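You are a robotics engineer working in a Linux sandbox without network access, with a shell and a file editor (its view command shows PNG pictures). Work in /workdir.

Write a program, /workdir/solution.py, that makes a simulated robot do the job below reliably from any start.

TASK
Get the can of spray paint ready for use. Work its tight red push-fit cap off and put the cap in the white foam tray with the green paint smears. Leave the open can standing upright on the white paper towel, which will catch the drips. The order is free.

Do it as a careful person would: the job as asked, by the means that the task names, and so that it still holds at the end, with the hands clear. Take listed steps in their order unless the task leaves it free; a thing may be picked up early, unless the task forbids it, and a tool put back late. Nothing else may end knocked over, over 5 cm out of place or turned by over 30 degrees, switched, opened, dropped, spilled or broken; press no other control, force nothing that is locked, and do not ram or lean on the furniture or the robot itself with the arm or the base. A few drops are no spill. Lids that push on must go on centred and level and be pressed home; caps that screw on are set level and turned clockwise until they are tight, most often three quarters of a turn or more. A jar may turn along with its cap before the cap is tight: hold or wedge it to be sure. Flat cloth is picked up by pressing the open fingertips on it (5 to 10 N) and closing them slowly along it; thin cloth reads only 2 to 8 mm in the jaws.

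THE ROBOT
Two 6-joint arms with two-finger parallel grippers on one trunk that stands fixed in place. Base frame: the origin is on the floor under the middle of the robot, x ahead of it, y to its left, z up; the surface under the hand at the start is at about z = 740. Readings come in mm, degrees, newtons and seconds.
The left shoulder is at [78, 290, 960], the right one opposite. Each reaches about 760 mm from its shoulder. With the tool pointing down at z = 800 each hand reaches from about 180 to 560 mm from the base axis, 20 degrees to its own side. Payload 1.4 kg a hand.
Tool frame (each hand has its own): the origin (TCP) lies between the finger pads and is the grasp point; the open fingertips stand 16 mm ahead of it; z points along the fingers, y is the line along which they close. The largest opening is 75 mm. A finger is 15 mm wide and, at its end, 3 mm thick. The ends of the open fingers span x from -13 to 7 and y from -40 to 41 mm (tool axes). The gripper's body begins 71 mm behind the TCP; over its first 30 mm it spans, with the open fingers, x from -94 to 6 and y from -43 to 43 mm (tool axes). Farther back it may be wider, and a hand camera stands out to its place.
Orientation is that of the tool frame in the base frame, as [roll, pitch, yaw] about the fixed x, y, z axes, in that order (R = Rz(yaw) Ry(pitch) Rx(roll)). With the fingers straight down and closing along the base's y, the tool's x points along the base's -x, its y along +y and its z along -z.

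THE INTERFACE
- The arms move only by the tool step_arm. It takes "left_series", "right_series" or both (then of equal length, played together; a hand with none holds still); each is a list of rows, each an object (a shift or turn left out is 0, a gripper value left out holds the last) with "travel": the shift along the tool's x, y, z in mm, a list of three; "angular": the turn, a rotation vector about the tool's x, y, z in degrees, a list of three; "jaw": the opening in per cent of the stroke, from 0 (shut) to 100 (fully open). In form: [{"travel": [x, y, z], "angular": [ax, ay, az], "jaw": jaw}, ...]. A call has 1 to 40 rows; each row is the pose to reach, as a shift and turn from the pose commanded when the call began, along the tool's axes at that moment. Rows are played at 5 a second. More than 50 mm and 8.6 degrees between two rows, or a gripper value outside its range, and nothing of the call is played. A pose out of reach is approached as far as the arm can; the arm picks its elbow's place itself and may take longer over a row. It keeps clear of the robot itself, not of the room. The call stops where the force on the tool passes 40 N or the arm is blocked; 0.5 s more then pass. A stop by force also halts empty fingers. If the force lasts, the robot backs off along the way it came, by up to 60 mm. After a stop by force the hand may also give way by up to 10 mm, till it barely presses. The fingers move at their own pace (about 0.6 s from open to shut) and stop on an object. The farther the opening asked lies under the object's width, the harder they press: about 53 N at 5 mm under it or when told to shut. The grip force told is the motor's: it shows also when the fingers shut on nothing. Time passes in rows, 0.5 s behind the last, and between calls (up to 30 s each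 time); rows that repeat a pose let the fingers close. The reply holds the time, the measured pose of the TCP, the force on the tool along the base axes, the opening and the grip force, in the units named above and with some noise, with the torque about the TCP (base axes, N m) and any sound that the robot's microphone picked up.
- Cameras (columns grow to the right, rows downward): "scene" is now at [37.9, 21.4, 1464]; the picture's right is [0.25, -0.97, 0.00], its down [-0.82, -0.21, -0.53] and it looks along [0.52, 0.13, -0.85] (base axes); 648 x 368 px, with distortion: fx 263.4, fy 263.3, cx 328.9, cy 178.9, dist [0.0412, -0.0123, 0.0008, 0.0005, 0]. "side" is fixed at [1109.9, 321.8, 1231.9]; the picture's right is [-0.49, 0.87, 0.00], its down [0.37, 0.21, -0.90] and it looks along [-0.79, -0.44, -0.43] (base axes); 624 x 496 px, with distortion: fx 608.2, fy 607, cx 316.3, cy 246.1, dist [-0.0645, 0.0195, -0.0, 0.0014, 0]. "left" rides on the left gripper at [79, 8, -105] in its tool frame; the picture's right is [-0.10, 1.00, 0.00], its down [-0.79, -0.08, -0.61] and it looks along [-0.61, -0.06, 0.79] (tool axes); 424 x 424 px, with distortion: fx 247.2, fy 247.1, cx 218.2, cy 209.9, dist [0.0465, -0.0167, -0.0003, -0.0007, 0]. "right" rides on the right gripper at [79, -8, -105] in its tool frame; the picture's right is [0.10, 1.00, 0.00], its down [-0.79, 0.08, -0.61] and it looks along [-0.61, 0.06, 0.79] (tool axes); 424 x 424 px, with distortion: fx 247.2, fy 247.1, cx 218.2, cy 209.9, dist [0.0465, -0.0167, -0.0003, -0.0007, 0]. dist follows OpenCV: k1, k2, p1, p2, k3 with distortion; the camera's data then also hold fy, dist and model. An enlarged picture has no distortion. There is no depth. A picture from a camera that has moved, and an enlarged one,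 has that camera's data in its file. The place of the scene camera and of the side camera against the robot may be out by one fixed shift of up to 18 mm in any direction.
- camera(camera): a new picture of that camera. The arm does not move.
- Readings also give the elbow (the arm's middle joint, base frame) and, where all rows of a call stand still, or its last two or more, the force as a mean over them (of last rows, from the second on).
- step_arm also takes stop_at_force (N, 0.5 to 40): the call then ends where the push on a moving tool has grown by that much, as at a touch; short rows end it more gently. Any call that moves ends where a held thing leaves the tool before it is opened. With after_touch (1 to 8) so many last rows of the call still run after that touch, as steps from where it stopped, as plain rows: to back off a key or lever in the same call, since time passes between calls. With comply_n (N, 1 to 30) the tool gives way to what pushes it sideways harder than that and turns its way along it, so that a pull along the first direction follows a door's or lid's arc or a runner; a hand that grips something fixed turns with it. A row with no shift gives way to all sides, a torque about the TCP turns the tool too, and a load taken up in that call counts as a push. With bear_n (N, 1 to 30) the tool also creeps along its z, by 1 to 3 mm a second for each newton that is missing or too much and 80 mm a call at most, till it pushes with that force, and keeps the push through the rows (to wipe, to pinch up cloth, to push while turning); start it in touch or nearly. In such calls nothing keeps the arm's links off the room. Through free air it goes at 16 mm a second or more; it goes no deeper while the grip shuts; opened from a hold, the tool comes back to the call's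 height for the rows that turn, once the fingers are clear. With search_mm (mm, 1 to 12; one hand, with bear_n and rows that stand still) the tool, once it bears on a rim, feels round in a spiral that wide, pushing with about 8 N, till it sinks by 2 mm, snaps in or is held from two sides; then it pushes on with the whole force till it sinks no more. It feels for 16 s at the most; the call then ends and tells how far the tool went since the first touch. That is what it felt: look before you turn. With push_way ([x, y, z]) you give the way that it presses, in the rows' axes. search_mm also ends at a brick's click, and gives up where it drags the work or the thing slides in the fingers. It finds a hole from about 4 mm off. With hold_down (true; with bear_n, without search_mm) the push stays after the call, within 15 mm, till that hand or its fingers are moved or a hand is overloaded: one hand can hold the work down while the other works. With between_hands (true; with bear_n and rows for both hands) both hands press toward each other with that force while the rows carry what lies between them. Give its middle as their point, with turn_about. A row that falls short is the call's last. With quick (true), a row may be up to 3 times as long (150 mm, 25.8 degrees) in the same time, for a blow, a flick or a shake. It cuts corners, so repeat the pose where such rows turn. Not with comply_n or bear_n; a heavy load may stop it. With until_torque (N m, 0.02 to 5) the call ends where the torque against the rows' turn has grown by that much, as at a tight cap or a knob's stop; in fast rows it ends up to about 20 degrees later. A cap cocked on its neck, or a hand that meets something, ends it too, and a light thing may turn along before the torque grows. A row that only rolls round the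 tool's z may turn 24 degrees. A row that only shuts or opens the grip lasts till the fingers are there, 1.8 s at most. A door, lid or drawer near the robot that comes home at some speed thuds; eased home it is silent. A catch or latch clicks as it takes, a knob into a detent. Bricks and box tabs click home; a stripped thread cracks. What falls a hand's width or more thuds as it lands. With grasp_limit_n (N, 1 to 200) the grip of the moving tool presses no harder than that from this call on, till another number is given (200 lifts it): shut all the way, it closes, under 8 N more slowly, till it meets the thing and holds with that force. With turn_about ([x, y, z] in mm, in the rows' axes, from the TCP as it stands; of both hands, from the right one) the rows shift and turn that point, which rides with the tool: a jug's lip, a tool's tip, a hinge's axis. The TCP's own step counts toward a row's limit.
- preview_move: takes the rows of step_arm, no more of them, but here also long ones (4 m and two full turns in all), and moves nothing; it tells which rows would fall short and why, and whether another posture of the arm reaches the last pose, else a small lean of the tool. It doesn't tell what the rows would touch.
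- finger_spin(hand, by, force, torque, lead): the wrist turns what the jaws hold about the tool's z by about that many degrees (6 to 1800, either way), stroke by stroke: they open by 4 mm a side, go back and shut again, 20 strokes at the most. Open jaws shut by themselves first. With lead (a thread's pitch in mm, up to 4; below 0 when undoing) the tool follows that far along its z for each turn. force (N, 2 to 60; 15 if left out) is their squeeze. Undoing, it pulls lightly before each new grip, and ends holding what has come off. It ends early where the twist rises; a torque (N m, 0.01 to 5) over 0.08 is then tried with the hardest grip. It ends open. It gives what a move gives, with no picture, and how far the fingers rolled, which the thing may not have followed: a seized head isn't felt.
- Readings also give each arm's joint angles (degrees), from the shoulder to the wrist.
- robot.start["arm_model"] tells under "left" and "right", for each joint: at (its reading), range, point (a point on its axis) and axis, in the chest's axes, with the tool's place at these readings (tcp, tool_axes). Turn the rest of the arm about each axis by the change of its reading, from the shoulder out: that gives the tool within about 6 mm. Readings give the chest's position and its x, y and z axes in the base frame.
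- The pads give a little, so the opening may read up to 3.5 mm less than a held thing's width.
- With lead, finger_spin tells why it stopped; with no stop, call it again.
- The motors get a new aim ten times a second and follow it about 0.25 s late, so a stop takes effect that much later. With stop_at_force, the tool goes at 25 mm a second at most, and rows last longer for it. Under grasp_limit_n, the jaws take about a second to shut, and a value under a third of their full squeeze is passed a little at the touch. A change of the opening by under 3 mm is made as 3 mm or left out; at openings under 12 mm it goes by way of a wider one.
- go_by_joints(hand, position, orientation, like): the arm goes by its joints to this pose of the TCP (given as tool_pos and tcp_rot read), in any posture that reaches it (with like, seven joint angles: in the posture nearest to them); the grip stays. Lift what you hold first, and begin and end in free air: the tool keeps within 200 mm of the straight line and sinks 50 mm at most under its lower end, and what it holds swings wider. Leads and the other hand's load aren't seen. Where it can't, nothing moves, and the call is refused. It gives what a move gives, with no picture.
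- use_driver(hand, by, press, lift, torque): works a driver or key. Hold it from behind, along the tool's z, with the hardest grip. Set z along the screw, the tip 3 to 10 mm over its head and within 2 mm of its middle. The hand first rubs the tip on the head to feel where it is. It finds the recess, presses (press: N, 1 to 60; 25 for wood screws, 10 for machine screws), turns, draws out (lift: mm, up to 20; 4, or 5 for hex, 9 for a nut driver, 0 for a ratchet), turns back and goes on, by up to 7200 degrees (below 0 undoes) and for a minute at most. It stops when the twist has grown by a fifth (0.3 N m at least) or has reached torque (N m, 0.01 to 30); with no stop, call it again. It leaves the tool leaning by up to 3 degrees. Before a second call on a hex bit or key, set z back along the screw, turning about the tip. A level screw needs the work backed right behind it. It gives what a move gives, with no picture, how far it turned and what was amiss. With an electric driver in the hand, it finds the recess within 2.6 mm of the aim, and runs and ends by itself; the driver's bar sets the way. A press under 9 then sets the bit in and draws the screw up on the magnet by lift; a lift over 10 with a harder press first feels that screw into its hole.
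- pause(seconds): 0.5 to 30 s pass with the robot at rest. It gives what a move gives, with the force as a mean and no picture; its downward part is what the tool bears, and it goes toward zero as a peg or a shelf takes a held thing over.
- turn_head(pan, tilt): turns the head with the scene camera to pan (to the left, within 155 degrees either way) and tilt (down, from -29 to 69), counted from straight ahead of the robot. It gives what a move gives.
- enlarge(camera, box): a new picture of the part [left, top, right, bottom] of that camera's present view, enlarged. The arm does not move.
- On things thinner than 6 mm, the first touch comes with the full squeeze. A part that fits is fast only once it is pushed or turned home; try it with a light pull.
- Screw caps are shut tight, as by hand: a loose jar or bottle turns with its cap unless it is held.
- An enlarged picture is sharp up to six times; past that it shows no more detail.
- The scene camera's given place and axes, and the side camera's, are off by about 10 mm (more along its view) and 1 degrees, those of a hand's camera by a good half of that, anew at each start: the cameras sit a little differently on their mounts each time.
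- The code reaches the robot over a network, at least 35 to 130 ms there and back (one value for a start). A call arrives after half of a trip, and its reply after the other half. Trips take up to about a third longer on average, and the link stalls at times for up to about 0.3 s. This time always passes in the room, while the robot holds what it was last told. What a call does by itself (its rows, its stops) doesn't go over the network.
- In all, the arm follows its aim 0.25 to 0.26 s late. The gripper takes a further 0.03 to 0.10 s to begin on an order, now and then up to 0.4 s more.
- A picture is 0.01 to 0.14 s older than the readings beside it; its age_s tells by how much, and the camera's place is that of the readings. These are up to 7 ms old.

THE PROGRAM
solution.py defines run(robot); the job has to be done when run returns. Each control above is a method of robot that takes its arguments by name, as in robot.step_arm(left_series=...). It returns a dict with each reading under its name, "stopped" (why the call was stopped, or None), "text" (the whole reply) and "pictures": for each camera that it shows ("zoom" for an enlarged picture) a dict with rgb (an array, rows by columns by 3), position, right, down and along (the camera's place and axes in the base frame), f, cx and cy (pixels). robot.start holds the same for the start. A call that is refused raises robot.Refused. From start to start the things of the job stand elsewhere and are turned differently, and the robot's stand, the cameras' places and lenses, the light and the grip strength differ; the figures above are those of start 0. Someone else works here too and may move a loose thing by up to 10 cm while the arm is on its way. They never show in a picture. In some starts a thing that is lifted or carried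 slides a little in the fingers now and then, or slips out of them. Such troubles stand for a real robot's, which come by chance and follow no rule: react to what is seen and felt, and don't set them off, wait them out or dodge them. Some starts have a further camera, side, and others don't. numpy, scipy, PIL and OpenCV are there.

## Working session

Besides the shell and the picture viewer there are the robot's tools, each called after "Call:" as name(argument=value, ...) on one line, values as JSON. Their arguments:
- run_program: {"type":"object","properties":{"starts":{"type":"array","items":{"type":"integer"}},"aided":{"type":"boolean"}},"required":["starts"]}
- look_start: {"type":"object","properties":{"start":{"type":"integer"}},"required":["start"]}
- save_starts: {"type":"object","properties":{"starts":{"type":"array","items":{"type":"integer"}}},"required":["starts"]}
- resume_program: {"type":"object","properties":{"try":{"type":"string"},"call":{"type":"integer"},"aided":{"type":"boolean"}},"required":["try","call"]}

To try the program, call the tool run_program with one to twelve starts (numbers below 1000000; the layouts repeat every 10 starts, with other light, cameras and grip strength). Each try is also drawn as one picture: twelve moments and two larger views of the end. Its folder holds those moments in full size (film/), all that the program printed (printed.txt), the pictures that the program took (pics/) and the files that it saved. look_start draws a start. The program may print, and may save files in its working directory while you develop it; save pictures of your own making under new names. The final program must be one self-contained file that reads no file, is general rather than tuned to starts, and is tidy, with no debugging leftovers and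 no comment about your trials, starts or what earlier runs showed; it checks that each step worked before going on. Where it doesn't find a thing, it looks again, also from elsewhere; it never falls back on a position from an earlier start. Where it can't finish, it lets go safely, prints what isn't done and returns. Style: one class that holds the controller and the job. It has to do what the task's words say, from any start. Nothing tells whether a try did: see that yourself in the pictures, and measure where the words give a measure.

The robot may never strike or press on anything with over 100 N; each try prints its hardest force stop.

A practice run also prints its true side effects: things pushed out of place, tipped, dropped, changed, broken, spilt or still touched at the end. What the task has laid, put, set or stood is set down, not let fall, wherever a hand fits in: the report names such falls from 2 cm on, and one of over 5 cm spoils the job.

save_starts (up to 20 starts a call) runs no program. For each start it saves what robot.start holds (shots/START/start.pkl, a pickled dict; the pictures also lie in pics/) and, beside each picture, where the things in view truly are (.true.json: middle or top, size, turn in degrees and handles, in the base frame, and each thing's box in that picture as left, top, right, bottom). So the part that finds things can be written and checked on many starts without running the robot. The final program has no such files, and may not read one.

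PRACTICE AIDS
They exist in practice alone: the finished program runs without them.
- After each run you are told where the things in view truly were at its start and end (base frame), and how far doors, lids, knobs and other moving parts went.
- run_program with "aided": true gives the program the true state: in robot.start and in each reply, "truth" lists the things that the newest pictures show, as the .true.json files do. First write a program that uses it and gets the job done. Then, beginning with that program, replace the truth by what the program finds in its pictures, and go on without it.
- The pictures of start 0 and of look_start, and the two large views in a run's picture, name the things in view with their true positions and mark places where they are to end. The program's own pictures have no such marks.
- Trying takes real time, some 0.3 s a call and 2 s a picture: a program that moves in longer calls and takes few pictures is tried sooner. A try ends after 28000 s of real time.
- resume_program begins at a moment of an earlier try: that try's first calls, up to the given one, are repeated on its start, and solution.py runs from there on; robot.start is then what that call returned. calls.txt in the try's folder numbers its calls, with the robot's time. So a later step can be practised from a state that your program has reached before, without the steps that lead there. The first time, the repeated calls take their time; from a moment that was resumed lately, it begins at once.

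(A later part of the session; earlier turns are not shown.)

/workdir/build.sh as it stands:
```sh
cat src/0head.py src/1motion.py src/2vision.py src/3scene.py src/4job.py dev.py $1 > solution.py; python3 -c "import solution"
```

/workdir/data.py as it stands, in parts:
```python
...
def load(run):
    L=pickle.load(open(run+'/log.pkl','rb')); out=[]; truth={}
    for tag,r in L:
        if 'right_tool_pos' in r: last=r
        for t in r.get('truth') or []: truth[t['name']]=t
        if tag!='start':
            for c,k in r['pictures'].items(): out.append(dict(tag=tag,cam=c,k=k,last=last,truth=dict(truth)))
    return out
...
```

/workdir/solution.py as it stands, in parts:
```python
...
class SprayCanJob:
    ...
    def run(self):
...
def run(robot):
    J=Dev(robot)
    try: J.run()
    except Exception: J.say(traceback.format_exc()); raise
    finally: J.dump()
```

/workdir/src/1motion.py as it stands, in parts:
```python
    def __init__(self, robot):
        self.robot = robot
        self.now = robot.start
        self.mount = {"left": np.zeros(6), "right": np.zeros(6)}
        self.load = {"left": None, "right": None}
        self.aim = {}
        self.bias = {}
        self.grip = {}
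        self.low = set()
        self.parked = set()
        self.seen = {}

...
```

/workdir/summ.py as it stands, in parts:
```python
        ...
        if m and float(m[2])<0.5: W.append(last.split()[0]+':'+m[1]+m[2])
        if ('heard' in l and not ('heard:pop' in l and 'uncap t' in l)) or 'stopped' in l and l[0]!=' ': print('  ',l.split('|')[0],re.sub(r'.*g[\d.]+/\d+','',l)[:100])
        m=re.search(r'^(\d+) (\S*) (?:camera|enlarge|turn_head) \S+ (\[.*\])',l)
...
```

Call:
run_program(starts=[26,29,23,32,33,34], aided=true)

```text
start 26: the program crashed; ended at 8 s after 8 calls; force stops 0; side effects: none; picture: runs/027_start26/film.png
truly, at the start (base frame, mm): spray can middle [434.0, 119.0, 830.0], turned -129.0 degrees; white foam tray middle [307.0, -102.0, 751.0], turned -100.0 degrees; stained paper towel middle [659.0, -88.0, 742.0], its own corners [[685.0, 14.0, 741.0], [554.0, -101.0, 741.0], [633.0, -191.0, 741.0], [764.0, -75.0, 741.0]], 100% lying open; black spare pickup middle [423.0, -330.0, 749.0], turned -159.0 degrees; mint spare pickup middle [440.0, -242.0, 749.0], turned -141.0 degrees; cream spare pickup middle [514.0, -239.0, 749.0], turned -118.0 degrees; coil tester middle [560.0, -376.0, 758.0], turned -135.0 degrees; lid middle [434.0, 119.0, 913.0], turned -129.0 degrees; tester power button middle [552.0, -421.0, 776.0], slid to -0.0 (shut 0.0, open 2.0); temperature dial middle [450.0, -492.0, 777.0], turned to 135.0 degrees (shut 0.0, open 270.0); soldering iron lead middle [302.0, -465.0, 748.0]; soldering station power button middle [417.0, -534.0, 804.0], slid to -0.0 (shut 0.0, open 2.0); 9 V cell middle [608.0, -424.0, 773.0], turned -135.0 degrees; soldering station middle [484.0, -554.0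, 789.0], turned -135.0 degrees; rinsing glass middle [693.0, -438.0, 786.0], turned -135.0 degrees; soldering iron middle [354.0, -651.0, 778.0], turned -135.0 degrees
truly, at the end (base frame, mm): spray can middle [434.0, 119.0, 830.0], turned -129.0 degrees; white foam tray middle [307.0, -102.0, 751.0], turned -100.0 degrees; stained paper towel middle [659.0, -88.0, 742.0], its own corners [[685.0, 14.0, 741.0], [554.0, -101.0, 741.0], [633.0, -191.0, 741.0], [764.0, -75.0, 741.0]], 100% lying open; soldering station power button middle [417.0, -534.0, 804.0], slid to -0.0 (shut 0.0, open 2.0); soldering iron lead middle [302.0, -465.0, 748.0]; temperature dial middle [450.0, -492.0, 777.0], turned to 135.0 degrees (shut 0.0, open 270.0); soldering iron middle [354.0, -651.0, 778.0], turned -135.0 degrees; black spare pickup middle [423.0, -330.0, 749.0], turned -159.0 degrees; soldering station middle [484.0, -554.0, 789.0], turned -135.0 degrees; potentiometer in its wooden jig middle [198.0, -651.0, 755.0], turned -149.0 degrees; lid middle [434.0, 119.0, 913.0], turned -129.0 degrees; soldering iron stand middle [359.0, -656.0, 768.0], turned -135.0 degrees; tester power button middle [552.0, -421.0, 776.0], slid to -0.0 (shut 0.0, open 2.0); mint spare pickup middle [440.0, -242.0, 749.0], turned -141.0 degrees; coil tester middle [560.0, -376.0, 758.0], turned -135.0 degrees; cream spare pickup middle [514.0, -239.0, 749.0], turned -118.0 degrees
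truly, parts that move: tester power button slides from 0 (shut) to 2 (open) mm: -0 at the start, -0 to -0 on the way, -0 at the end; temperature dial turns from 0 (shut) to 270 (open) degrees: 135 at the start, 135 to 135 on the way, 135 at the end; soldering station power button slides from 0 (shut) to 2 (open) mm: -0 at the start, -0 to -0 on the way, -0 at the end
Traceback (most recent call last):
  File "solution.py", line 848, in run
    try: J.run()
         ~~~~~^^
  File "solution.py", line 794, in run
    if self.next_step():
       ~~~~~~~~~~~~~~^^
  File "solution.py", line 774, in next_step
    self.survey()
    ~~~~~~~~~~~^^
  File "solution.py", line 520, in survey
    self.note_white(view, kind)
    ~~~~~~~~~~~~~~~^^^^^^^^^^^^
  File "solution.py", line 466, in note_white
    score, middle, axes = self.find_white(view, kind)
                          ~~~~~~~~~~~~~~~^^^^^^^^^^^^
  File "solution.py", line 440, in find_white
    for name, place in self.last_place.items():
                       ^^^^^^^^^^^^^^^
AttributeError: 'Dev' object has no attribute 'last_place'

start 29: the program crashed; ended at 7 s after 7 calls; force stops 0; side effects: none; picture: runs/027_start29/film.png
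truly, at the start (base frame, mm): spray can middle [664.0, 80.0, 830.0], turned 83.0 degrees; white foam tray middle [367.0, -161.0, 751.0], turned 38.0 degrees; stained paper towel middle [729.0, -88.0, 742.0], its own corners [[756.0, 14.0, 741.0], [625.0, -101.0, 741.0], [704.0, -191.0, 741.0], [835.0, -75.0, 741.0]], 100% lying open; mint spare pickup middle [511.0, -242.0, 749.0], turned -141.0 degrees; black spare pickup middle [494.0, -330.0, 749.0], turned -159.0 degrees
truly, at the end (base frame, mm): spray can middle [664.0, 80.0, 830.0], turned 83.0 degrees; white foam tray middle [367.0, -161.0, 751.0], turned 38.0 degrees; stained paper towel middle [729.0, -88.0, 742.0], its own corners [[756.0, 14.0, 741.0], [625.0, -101.0, 741.0], [704.0, -191.0, 741.0], [835.0, -75.0, 741.0]], 100% lying open; soldering iron lead middle [373.0, -465.0, 748.0]; soldering station power button middle [487.0, -534.0, 804.0], slid to -0.0 (shut 0.0, open 2.0); soldering iron middle [425.0, -651.0, 778.0], turned -135.0 degrees; potentiometer in its wooden jig middle [269.0, -651.0, 755.0], turned -149.0 degrees; temperature dial middle [520.0, -492.0, 777.0], turned to 135.0 degrees (shut 0.0, open 270.0); black spare pickup middle [494.0, -330.0, 749.0], turned -159.0 degrees; soldering station middle [554.0, -554.0, 789.0], turned -135.0 degrees; soldering iron stand middle [430.0, -656.0, 768.0], turned -135.0 degrees; bottle cap middle [251.0, -767.0, 803.0], turned -110.0 degrees; mint spare pickup middle [511.0, -242.0, 749.0], turned -141.0 degrees; green paint dropper bottle middle [251.0, -767.0, 774.0], turned -110.0 degrees; tester power button middle [623.0, -421.0, 776.0], slid to -0.0 (shut 0.0, open 2.0); paint sample board middle [106.0, -721.0, 746.0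], turned -126.0 degrees
truly, parts that move: soldering station power button slides from 0 (shut) to 2 (open) mm: -0 at the start, -0 to -0 on the way, -0 at the end; temperature dial turns from 0 (shut) to 270 (open) degrees: 135 at the start, 135 to 135 on the way, 135 at the end; tester power button slides from 0 (shut) to 2 (open) mm: -0 at the start, -0 to -0 on the way, -0 at the end
Traceback (most recent call last):
  File "solution.py", line 848, in run
    try: J.run()
         ~~~~~^^
  File "solution.py", line 794, in run
    if self.next_step():
       ~~~~~~~~~~~~~~^^
  File "solution.py", line 774, in next_step
    self.survey()
    ~~~~~~~~~~~^^
  File "solution.py", line 520, in survey
    self.note_white(view, kind)
    ~~~~~~~~~~~~~~~^^^^^^^^^^^^
  File "solution.py", line 466, in note_white
    score, middle, axes = self.find_white(view, kind)
                          ~~~~~~~~~~~~~~~^^^^^^^^^^^^
  File "solution.py", line 440, in find_white
    for name, place in self.last_place.items():
                       ^^^^^^^^^^^^^^^
AttributeError: 'Dev' object has no attribute 'last_place'

start 23: the program crashed; ended at 7 s after 8 calls; force stops 0; side effects: none; picture: runs/027_start23/film.png
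truly, at the start (base frame, mm): spray can middle [501.0, 233.0, 830.0], turned 48.0 degrees; white foam tray middle [330.0, -3.0, 751.0], turned -122.0 degrees; stained paper towel middle [659.0, -17.0, 742.0], its own corners [[685.0, 85.0, 741.0], [554.0, -31.0, 741.0], [633.0, -120.0, 741.0], [764.0, -5.0, 741.0]], 100% lying open; black spare pickup middle [423.0, -259.0, 749.0], turned -159.0 degrees; temperature dial middle [450.0, -421.0, 777.0], turned to 135.0 degrees (shut 0.0, open 270.0); soldering station power button middle [417.0, -463.0, 804.0], slid to -0.0 (shut 0.0, open 2.0); mint spare pickup middle [440.0, -171.0, 749.0], turned -141.0 degrees; soldering iron lead middle [302.0, -395.0, 748.0]; tester power button middle [552.0, -350.0, 776.0], slid to -0.0 (shut 0.0, open 2.0); coil tester middle [560.0, -305.0, 758.0], turned -135.0 degrees; cream spare pickup middle [514.0, -168.0, 749.0], turned -118.0 degrees; soldering station middle [484.0, -484.0, 789.0], turned -135.0 degrees; 9 V cell middle [608.0, -354.0, 773.0], turned -135.0 degrees; lid middle [501.0, 233.0, 913.0], turned 48.0 degrees; soldering iron middle [354.0, -581.0, 778.0], turned -135.0 degrees; soldering iron stand middle [359.0, -585.0, 768.0], turned -135.0 degrees
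truly, at the end (base frame, mm): spray can middle [501.0, 233.0, 830.0], turned 48.0 degrees; white foam tray middle [330.0, -3.0, 751.0], turned -122.0 degrees; stained paper towel middle [659.0, -17.0, 742.0], its own corners [[685.0, 85.0, 741.0], [554.0, -31.0, 741.0], [633.0, -120.0, 741.0], [764.0, -5.0, 741.0]], 100% lying open; soldering station power button middle [417.0, -463.0, 804.0], slid to -0.0 (shut 0.0, open 2.0); soldering iron lead middle [302.0, -395.0, 748.0]; soldering iron middle [354.0, -581.0, 778.0], turned -135.0 degrees; temperature dial middle [450.0, -421.0, 777.0], turned to 135.0 degrees (shut 0.0, open 270.0); lid middle [501.0, 233.0, 913.0], turned 48.0 degrees; soldering station middle [484.0, -484.0, 789.0], turned -135.0 degrees; potentiometer in its wooden jig middle [198.0, -580.0, 755.0], turned -149.0 degrees; soldering iron stand middle [359.0, -585.0, 768.0], turned -135.0 degrees; black spare pickup middle [423.0, -259.0, 749.0], turned -159.0 degrees; tester power button middle [552.0, -350.0, 776.0], slid to -0.0 (shut 0.0, open 2.0); reel of solder middle [314.0, -686.0, 760.0], turned -124.0 degrees; green paint dropper bottle middle [180.0, -697.0, 774.0], turned -110.0 degrees; solder reel stand middle [329.0, -697.0, 761.0], turned -124.0 degrees
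truly, parts that move: temperature dial turns from 0 (shut) to 270 (open) degrees: 135 at the start, 135 to 135 on the way, 135 at the end; soldering station power button slides from 0 (shut) to 2 (open) mm: -0 at the start, -0 to -0 on the way, -0 at the end; tester power button slides from 0 (shut) to 2 (open) mm: -0 at the start, -0 to -0 on the way, -0 at the end
Traceback (most recent call last):
  File "solution.py", line 848, in run
    try: J.run()
         ~~~~~^^
  File "solution.py", line 794, in run
    if self.next_step():
       ~~~~~~~~~~~~~~^^
  File "solution.py", line 774, in next_step
    self.survey()
    ~~~~~~~~~~~^^
  File "solution.py", line 520, in survey
    self.note_white(view, kind)
    ~~~~~~~~~~~~~~~^^^^^^^^^^^^
  File "solution.py", line 466, in note_white
    score, middle, axes = self.find_white(view, kind)
                          ~~~~~~~~~~~~~~~^^^^^^^^^^^^
  File "solution.py", line 440, in find_white
    for name, place in self.last_place.items():
                       ^^^^^^^^^^^^^^^
AttributeError: 'Dev' object has no attribute 'last_place'

start 32: the program crashed; ended at 7 s after 7 calls; force stops 0; side effects: none; picture: runs/027_start32/film.png
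truly, at the start (base frame, mm): spray can middle [516.0, 10.0, 830.0], turned -175.0 degrees; white foam tray middle [342.0, -161.0, 751.0], turned 42.0 degrees; stained paper towel middle [659.0, -88.0, 742.0], its own corners [[685.0, 14.0, 741.0], [554.0, -101.0, 741.0], [633.0, -191.0, 741.0], [764.0, -75.0, 741.0]], 100% lying open; lid middle [516.0, 10.0, 913.0], turned -175.0 degrees; mint spare pickup middle [440.0, -242.0, 749.0], turned -141.0 degrees; black spare pickup middle [423.0, -330.0, 749.0], turned -159.0 degrees; cream spare pickup middle [514.0, -239.0, 749.0], turned -118.0 degrees
truly, at the end (base frame, mm): spray can middle [516.0, 10.0, 830.0], turned -175.0 degrees; white foam tray middle [342.0, -161.0, 751.0], turned 42.0 degrees; stained paper towel middle [659.0, -88.0, 742.0], its own corners [[685.0, 14.0, 741.0], [554.0, -101.0, 741.0], [633.0, -191.0, 741.0], [764.0, -75.0, 741.0]], 100% lying open; soldering iron lead middle [302.0, -465.0, 748.0]; soldering station power button middle [417.0, -534.0, 804.0], slid to -0.0 (shut 0.0, open 2.0); temperature dial middle [450.0, -492.0, 777.0], turned to 135.0 degrees (shut 0.0, open 270.0); black spare pickup middle [423.0, -330.0, 749.0], turned -159.0 degrees; soldering iron middle [354.0, -651.0, 778.0], turned -135.0 degrees; soldering station middle [484.0, -554.0, 789.0], turned -135.0 degrees; potentiometer in its wooden jig middle [198.0, -651.0, 755.0], turned -149.0 degrees; mint spare pickup middle [440.0, -242.0, 749.0], turned -141.0 degrees; tester power button middle [552.0, -421.0, 776.0], slid to -0.0 (shut 0.0, open 2.0); soldering iron stand middle [359.0, -656.0, 768.0], turned -135.0 degrees; coil tester middle [560.0, -376.0, 758.0], turned -135.0 degrees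; cream spare pickup middle [514.0, -239.0, 749.0], turned -118.0 degrees; 9 V cell middle [608.0, -424.0, 773.0], turned -135.0 degrees
truly, parts that move: soldering station power button slides from 0 (shut) to 2 (open) mm: -0 at the start, -0 to -0 on the way, -0 at the end; temperature dial turns from 0 (shut) to 270 (open) degrees: 135 at the start, 135 to 135 on the way, 135 at the end; tester power button slides from 0 (shut) to 2 (open) mm: -0 at the start, -0 to -0 on the way, -0 at the end
Traceback (most recent call last):
  File "solution.py", line 848, in run
    try: J.run()
         ~~~~~^^
  File "solution.py", line 794, in run
    if self.next_step():
       ~~~~~~~~~~~~~~^^
  File "solution.py", line 774, in next_step
    self.survey()
    ~~~~~~~~~~~^^
  File "solution.py", line 520, in survey
    self.note_white(view, kind)
    ~~~~~~~~~~~~~~~^^^^^^^^^^^^
  File "solution.py", line 466, in note_white
    score, middle, axes = self.find_white(view, kind)
                          ~~~~~~~~~~~~~~~^^^^^^^^^^^^
  File "solution.py", line 440, in find_white
    for name, place in self.last_place.items():
                       ^^^^^^^^^^^^^^^
AttributeError: 'Dev' object has no attribute 'last_place'

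start 33: the program crashed; ended at 7 s after 8 calls; force stops 0; side effects: none; picture: runs/027_start33/film.png
truly, at the start (base frame, mm): spray can middle [501.0, 233.0, 830.0], turned 48.0 degrees; white foam tray middle [330.0, -3.0, 751.0], turned -122.0 degrees; stained paper towel middle [659.0, -17.0, 742.0], its own corners [[685.0, 85.0, 741.0], [554.0, -31.0, 741.0], [633.0, -120.0, 741.0], [764.0, -5.0, 741.0]], 100% lying open; black spare pickup middle [423.0, -259.0, 749.0], turned -159.0 degrees; temperature dial middle [450.0, -421.0, 777.0], turned to 135.0 degrees (shut 0.0, open 270.0); soldering station power button middle [417.0, -463.0, 804.0], slid to -0.0 (shut 0.0, open 2.0); mint spare pickup middle [440.0, -171.0, 749.0], turned -141.0 degrees; soldering iron lead middle [302.0, -395.0, 748.0]; tester power button middle [552.0, -350.0, 776.0], slid to -0.0 (shut 0.0, open 2.0); coil tester middle [560.0, -305.0, 758.0], turned -135.0 degrees; cream spare pickup middle [514.0, -168.0, 749.0], turned -118.0 degrees; lid middle [501.0, 233.0, 913.0], turned 48.0 degrees; soldering station middle [484.0, -484.0, 789.0], turned -135.0 degrees; 9 V cell middle [608.0, -354.0, 773.0], turned -135.0 degrees; soldering iron stand middle [359.0, -585.0, 768.0], turned -135.0 degrees; rinsing glass middle [693.0, -368.0, 786.0], turned -135.0 degrees
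truly, at the end (base frame, mm): spray can middle [501.0, 233.0, 830.0], turned 48.0 degrees; white foam tray middle [330.0, -3.0, 751.0], turned -122.0 degrees; stained paper towel middle [659.0, -17.0, 742.0], its own corners [[685.0, 85.0, 741.0], [554.0, -31.0, 741.0], [633.0, -120.0, 741.0], [764.0, -5.0, 741.0]], 100% lying open; soldering station power button middle [417.0, -463.0, 804.0], slid to -0.0 (shut 0.0, open 2.0); soldering iron lead middle [302.0, -395.0, 748.0]; soldering iron middle [354.0, -581.0, 778.0], turned -135.0 degrees; temperature dial middle [450.0, -421.0, 777.0], turned to 135.0 degrees (shut 0.0, open 270.0); lid middle [501.0, 233.0, 913.0], turned 48.0 degrees; soldering station middle [484.0, -484.0, 789.0], turned -135.0 degrees; potentiometer in its wooden jig middle [198.0, -580.0, 755.0], turned -149.0 degrees; soldering iron stand middle [359.0, -585.0, 768.0], turned -135.0 degrees; black spare pickup middle [423.0, -259.0, 749.0], turned -159.0 degrees; tester power button middle [552.0, -350.0, 776.0], slid to -0.0 (shut 0.0, open 2.0); reel of solder middle [314.0, -686.0, 760.0], turned -124.0 degrees; green paint dropper bottle middle [180.0, -697.0, 774.0], turned -110.0 degrees; solder reel stand middle [329.0, -697.0, 761.0], turned -124.0 degrees
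truly, parts that move: temperature dial turns from 0 (shut) to 270 (open) degrees: 135 at the start, 135 to 135 on the way, 135 at the end; soldering station power button slides from 0 (shut) to 2 (open) mm: -0 at the start, -0 to -0 on the way, -0 at the end; tester power button slides from 0 (shut) to 2 (open) mm: -0 at the start, -0 to -0 on the way, -0 at the end
Traceback (most recent call last):
  File "solution.py", line 848, in run
    try: J.run()
         ~~~~~^^
  File "solution.py", line 794, in run
    if self.next_step():
       ~~~~~~~~~~~~~~^^
  File "solution.py", line 774, in next_step
    self.survey()
    ~~~~~~~~~~~^^
  File "solution.py", line 520, in survey
    self.note_white(view, kind)
    ~~~~~~~~~~~~~~~^^^^^^^^^^^^
  File "solution.py", line 466, in note_white
    score, middle, axes = self.find_white(view, kind)
                          ~~~~~~~~~~~~~~~^^^^^^^^^^^^
  File "solution.py", line 440, in find_white
    for name, place in self.last_place.items():
                       ^^^^^^^^^^^^^^^
AttributeError: 'Dev' object has no attribute 'last_place'

start 34: the program crashed; ended at 8 s after 7 calls; force stops 0; side effects: none; picture: runs/027_start34/film.png
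truly, at the start (base frame, mm): spray can middle [600.0, 28.0, 830.0], turned 40.0 degrees; white foam tray middle [313.0, -161.0, 751.0], turned -144.0 degrees; stained paper towel middle [694.0, -123.0, 742.0], its own corners [[721.0, -21.0, 741.0], [589.0, -137.0, 741.0], [669.0, -226.0, 741.0], [800.0, -111.0, 741.0]], 100% lying open; lid middle [600.0, 28.0, 913.0], turned 40.0 degrees; mint spare pickup middle [475.0, -277.0, 749.0], turned -141.0 degrees; black spare pickup middle [459.0, -365.0, 749.0], turned -159.0 degrees
truly, at the end (base frame, mm): spray can middle [600.0, 28.0, 830.0], turned 40.0 degrees; white foam tray middle [313.0, -161.0, 751.0], turned -144.0 degrees; stained paper towel middle [694.0, -123.0, 742.0], its own corners [[721.0, -21.0, 741.0], [589.0, -137.0, 741.0], [669.0, -226.0, 741.0], [800.0, -111.0, 741.0]], 100% lying open; soldering iron lead middle [338.0, -501.0, 748.0]; soldering station power button middle [452.0, -569.0, 804.0], slid to -0.0 (shut 0.0, open 2.0); temperature dial middle [485.0, -528.0, 777.0], turned to 135.0 degrees (shut 0.0, open 270.0); black spare pickup middle [459.0, -365.0, 749.0], turned -159.0 degrees; soldering iron middle [390.0, -687.0, 778.0], turned -135.0 degrees; potentiometer in its wooden jig middle [233.0, -686.0, 755.0], turned -149.0 degrees; soldering station middle [519.0, -590.0, 789.0], turned -135.0 degrees; mint spare pickup middle [475.0, -277.0, 749.0], turned -141.0 degrees; soldering iron stand middle [394.0, -691.0, 768.0], turned -135.0 degrees; tester power button middle [588.0, -456.0, 776.0], slid to -0.0 (shut 0.0, open 2.0); coil tester middle [595.0, -411.0, 758.0], turned -135.0 degrees; cream spare pickup middle [549.0, -274.0, 749.0], turned -118.0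 degrees; bottle cap middle [216.0, -803.0, 803.0], turned -110.0 degrees
truly, parts that move: temperature dial turns from 0 (shut) to 270 (open) degrees: 135 at the start, 135 to 135 on the way, 135 at the end; tester power button slides from 0 (shut) to 2 (open) mm: -0 at the start, -0 to -0 on the way, -0 at the end; soldering station power button slides from 0 (shut) to 2 (open) mm: -0 at the start, -0 to -0 on the way, -0 at the end
Traceback (most recent call last):
  File "solution.py", line 848, in run
    try: J.run()
         ~~~~~^^
  File "solution.py", line 794, in run
    if self.next_step():
       ~~~~~~~~~~~~~~^^
  File "solution.py", line 774, in next_step
    self.survey()
    ~~~~~~~~~~~^^
  File "solution.py", line 520, in survey
    self.note_white(view, kind)
    ~~~~~~~~~~~~~~~^^^^^^^^^^^^
  File "solution.py", line 466, in note_white
    score, middle, axes = self.find_white(view, kind)
                          ~~~~~~~~~~~~~~~^^^^^^^^^^^^
  File "solution.py", line 440, in find_white
    for name, place in self.last_place.items():
                       ^^^^^^^^^^^^^^^
AttributeError: 'Dev' object has no attribute 'last_place'
```

```bash
cd /workdir && python3 summ.py runs/027_*
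```

```text
== runs/027_start23
   Traceback AttributeError: 'Dev' object has no attribute 'last_place'Traceback (most recent call last):
  File "/workdir/summ.py", line 25, in <module>
    if l[0]!=' ': last=l
       ~^^^
IndexError: string index out of range
```

```bash
cd /workdir && sed -i 's/^        self.seen = {}$/        self.seen = {}\n        self.last_place = {}/' src/1motion.py && grep -n "last_place = " src/*.py && sed -i "s/        if l\[0\]!=' ': last=l/        if l and l[0].isdigit(): last=l/; s/or 'stopped' in l and l\[0\]!=' '/or 'stopped' in l and l[0].isdigit()/" summ.py && cat > smoke.py <<'E'
"""Static check: every self.x used is defined; then play the program against a recorded log while the calls match."""
import re,sys,os,pickle,ast,builtins
src=open('/workdir/solution.py').read(); tree=ast.parse(src)
used=set(re.findall(r'\b(?:self|s)\.(\w+)',src)); defined=set(re.findall(r'def (\w+)',src))|set(re.findall(r'(?:self|s)\.(\w+)\s*=[^=]',src))
print('undefined attrs:',used-defined)
names={n.id for n in ast.walk(tree) if isinstance(n,ast.Name) and isinstance(n.ctx,ast.Load)}
bound={n.id for n in ast.walk(tree) if isinstance(n,ast.Name) and not isinstance(n.ctx,ast.Load)}|{n.arg for n in ast.walk(tree) if isinstance(n,ast.arg)}|{n.name for n in ast.walk(tree) if isinstance(n,(ast.FunctionDef,ast.ClassDef,ast.ExceptHandler))}|{(a.asname or a.name) for n in ast.walk(tree) if isinstance(n,(ast.Import,ast.ImportFrom)) for a in n.names}
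print('undefined names:',names-bound-set(dir(builtins)))
if len(sys.argv)>1:
    L=pickle.load(open(sys.argv[1]+'/log.pkl','rb')); sys.path.insert(0,'/workdir'); import solution as S
    os.makedirs('/tmp/rp',exist_ok=True); os.chdir('/tmp/rp')
    class End(BaseException): pass
    class Fake:
        Refused=ZeroDivisionError
        def __init__(s): s.start=L[0][1]; s.i=0; s.last=s.start; s.pics={}
        def __getattr__(s,n):
            def f(**a):
                want={'camera':a.get('camera'),'enlarge':'zoom'}.get(n)
                for j in range(s.i+1,min(len(L),s.i+2)):
                    r=L[j][1]
                    if (want in r['pictures']) if want else not r['pictures']:
                        s.i=j
                        if want: s.pics[want]=r
                        else: s.last=r
                        return r
                s.miss=s.__dict__.get('miss',0)+1
                if s.miss>int(sys.argv[2]): raise End
                return s.pics.get(want,s.last)
            return f
    F=Fake()
    try: S.run(F)
    except End: pass
    print('played',F.i,'of',len(L))
E
sh build.sh && python3 smoke.py runs/023_start24 25 && tail -5 /tmp/rp/dev.txt | cut -c1-150
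```

```text
src/1motion.py:12:        self.last_place = {}
undefined attrs: set()
undefined names: set()
played 69 of 97
   # [{'part': 'capped', 'foot': [487.4, 101.6, 740.0], 'axis': [-0.0, 0.0, 1.0], 'quality': 0.23}, {'part': 'open', 'foot': [485.1, 100.1, 740.0], 'a
   # tray 0.67 [320.6, -168.6, 740.0]
   # towel 0.57 [681.6, -91.0, 740.0]
93 survey turn_head None [('y can', [697, -124, 831], 2), (' tray', [313, -161, 751], 0), ('towel', [694, -123, 741], None), ('lid', [556, 132, 812], 
94 survey/scene_view camera scene [('y can', [499, 33, 863], 3), (' tray', [313, -161, 751], 0), ('towel', [694, -123, 742], None), ('lid', [557, 132,
```

```bash
cd /workdir && wc -l src/*.py dev.py && cat src/0head.py src/1motion.py
```

```text
   87 src/0head.py
   94 src/1motion.py
  230 src/2vision.py
  143 src/3scene.py
  250 src/4job.py
   47 dev.py
  851 total
"""Uncap a can of spray paint: the cap goes in the foam tray, the can on the paper towel."""
import cv2
import numpy as np
from scipy.optimize import least_squares
from scipy.spatial.transform import Rotation

UP = np.array([0.0, 0.0, 1.0])
TABLE = 740.0
BASE = {"left": np.array([60.0, 300.0, TABLE]), "right": np.array([60.0, -300.0, TABLE])}
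SIDE = {"left": 1, "right": -1}

# The can, in mm above its foot.
RADIUS, SEAM, CAP_TOP, CAP_ROUND, CAP_TAPER = 32.9, 146.5, 199.0, 4.5, 0.6
CAP_HEIGHT = 51.0
NAMES = {"capped": "can", "open": "can", "cap": "cap"}
HOVER = 30.0
TRAY, TRAY_RIM, TOWEL = np.array([192.0, 132.0]), 22.0, np.array([172.0, 122.0])

# The table's map: x and y of each cell.
CELL = 3.0
MAP = np.stack(np.meshgrid(np.arange(130, 1000, CELL), np.arange(-480, 480, CELL), indexing="ij"), -1)

# Straight edges of the right hand's shut fingers that its camera sees against the room (tool frame),
# the finger that each belongs to, and the side of it that faces the room. The left hand is a mirror image.
FINGER_EDGES = np.array([[[7.1, -2.3, 17.4], [7.1, -7.4, -11.6]], [[7.3, -6.9, -11.6], [7.2, -21.8, -47.0]],
                         [[-2.1, 0.1, 16.8], [-39.4, -1.7, -25.0]], [[6.9, 2.3, 14.6], [6.8, 6.9, -10.4]],
                         [[6.9, 6.3, -10.8], [7.0, 23.8, -52.3]], [[-4.3, -0.7, 14.5], [-41.5, 1.3, -26.3]]])
FINGER_SIDE = np.array([-1, -1, -1, 1, 1, 1])
FINGER_FACE = np.array([1, 1, -1, -1, -1, 1])
# Edges of the gripper's body and finger carriers behind which the camera sees nothing.
HAND_RAILS = np.array([[[7, -90, -52], [7, -40, -52]], [[7, -40, -65], [7, 40, -65]], [[7, 40, -52], [7, 90, -52]]])


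def unit(v):
    return v / np.linalg.norm(v, axis=-1, keepdims=True)


def turn(vector):
    """Rotation matrix of a rotation vector in degrees."""
    return Rotation.from_rotvec(vector, degrees=True).as_matrix()


def heading(azimuth):
    return np.array([np.cos(np.radians(azimuth)), np.sin(np.radians(azimuth)), 0.0])


def tool_axes(azimuth, pitch, up=UP):
    """Tool axes for fingers that point along azimuth, pitch degrees down, and close at right angles to up."""
    y = unit(np.cross(up, heading(azimuth)))
    z = np.cos(np.radians(pitch)) * np.cross(y, up) - np.sin(np.radians(pitch)) * up
    return np.column_stack([np.cross(y, z), y, z])


def soft(miss):
    """A residual whose square grows only slowly for outliers."""
    return np.sign(miss) * np.sqrt(np.log1p(np.square(miss)))


def grid(*ranges):
    """All combinations of values from -limit to limit, for each (limit, step)."""
    axes = [step * np.arange(-(limit // step), limit // step + 1) for limit, step in ranges]
    return np.stack(np.meshgrid(*axes, indexing="ij"), -1).reshape(-1, len(axes))


def sample(image, uv):
    """Bilinear samples of a grey or colour image."""
    flat = uv.reshape(-1, 2)
    padded = np.zeros((len(flat) // 1000 + 1, 1000, 2), np.float32)
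    padded.reshape(-1, 2)[:len(flat)] = flat
    values = cv2.remap(image, padded, None, cv2.INTER_LINEAR, borderMode=cv2.BORDER_REPLICATE)
    return values.reshape(-1, *image.shape[2:])[:len(flat)].reshape(uv.shape[:-1] + image.shape[2:])


def azimuth_of(v):
    return np.degrees(np.arctan2(v[1], v[0]))


def apart(a, b):
    """Distance on the table's plane."""
    return np.linalg.norm(np.asarray(a)[..., :2] - np.asarray(b)[..., :2], axis=-1)


class Setback(Exception):
    """A step did not work out; the job goes on from a fresh look."""


class SprayCanJob:
    def __init__(self, robot):
        self.robot = robot
        self.now = robot.start
        self.mount = {"left": np.zeros(6), "right": np.zeros(6)}
        self.load = {"left": None, "right": None}
        self.aim = {}
        self.bias = {}
        self.grip = {}
        self.low = set()
        self.parked = set()
        self.seen = {}
        self.last_place = {}

    # ---------------------------------------------------------------- readings and moves

    def call(self, control, **arguments):
        reply = getattr(self.robot, control)(**arguments)
        if "left_tool_pos" in reply:
            self.now = reply
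        return reply

    def pose(self, hand):
        axes = Rotation.from_euler("xyz", self.now[hand + "_tcp_rot"], degrees=True).as_matrix()
        return np.array(self.now[hand + "_tool_pos"], float), axes

    def gap(self, hand):
        return self.now[hand + "_finger_gap"]

    def force(self, hand):
        return np.array(self.now[hand + "_contact_force"], float)

    def from_tool(self, hand, points):
        position, axes = self.pose(hand)
        return position + np.asarray(points, float) @ axes.T

    def picture(self, camera):
        return self.call("camera", camera=camera)["pictures"][camera]

    def move(self, paths, speed=150.0):
        """Move hands along straight legs through {hand: [(position, axes), ...]}, easing in and out of each."""
        stations = {}
        for hand, path in paths.items():
            here, own = self.pose(hand)
            # Rows count along the commanded axes, which a load keeps apart from the measured ones.
            aim = self.aim.get(hand, own) if self.gap(hand) < 71 else own
            steps = [[position - here, Rotation.from_matrix(axes @ own.T).as_rotvec(degrees=True)]
                     for position, axes in path]
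            stations[hand] = np.vstack([np.zeros((1, 2, 3)), steps @ aim])
            self.aim[hand] = path[-1][1] @ own.T @ aim
        lengths = np.linalg.norm(np.diff(list(stations.values()), axis=1), axis=-1).max(0)
        counts = np.ceil(5 * (lengths / [speed, min(speed / 4, 25)]).max(1)) + 1
        counts = np.maximum(counts * min(1, 38 / counts.sum()), 1).astype(int)
        series = {hand + "_series": [] for hand in paths}
        for hand, points in stations.items():
            for start, end, count in zip(points, points[1:], counts):
                for share in np.arange(1, count + 1) / count:
                    travel, angular = start + (end - start) * (share - 0.6 * np.sin(2 * np.pi * share) / (2 * np.pi))
                    series[hand + "_series"].append({"travel": travel.tolist(), "angular": angular.tolist()})
        self.parked -= set(paths)
        stopped = self.call("step_arm", **series)["stopped"]
        if stopped:
            self.aim = {hand: aim for hand, aim in self.aim.items() if hand not in paths}
        return stopped

    def follow(self, hand, path, speed=150.0):
        """Move one hand through free air."""
        stopped = self.move({hand: path}, speed)
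        self.check_load(hand)
        if stopped:
            raise Setback(f"the {hand} hand was stopped: {stopped}")

    def go(self, hand, position, axes, speed=150.0, within=np.inf):
        """Move one hand to a pose, and correct until it is within that many mm of it."""
        for _ in range(3):
            self.follow(hand, [(position, axes)], speed)
            miss = np.linalg.norm(self.pose(hand)[0] - position)
            if miss < within:
                break
        if miss > 40:
            raise Setback(f"the {hand} hand can't reach its place")

    def check_load(self, hand):
        thing = self.load[hand]
        if thing and not 45 < self.gap(hand) < 71:
            self.load[hand] = None
            raise Setback(f"the {NAMES[thing]} has left the {hand} hand")

    def shift(self, hand, by, **options):
        position, axes = self.pose(hand)
        self.go(hand, position + by, axes, **options)

    def set_jaw(self, hand, jaw, **options):
        return self.call("step_arm", **{hand + "_series": [{"jaw": jaw}] * 3}, **options)
```

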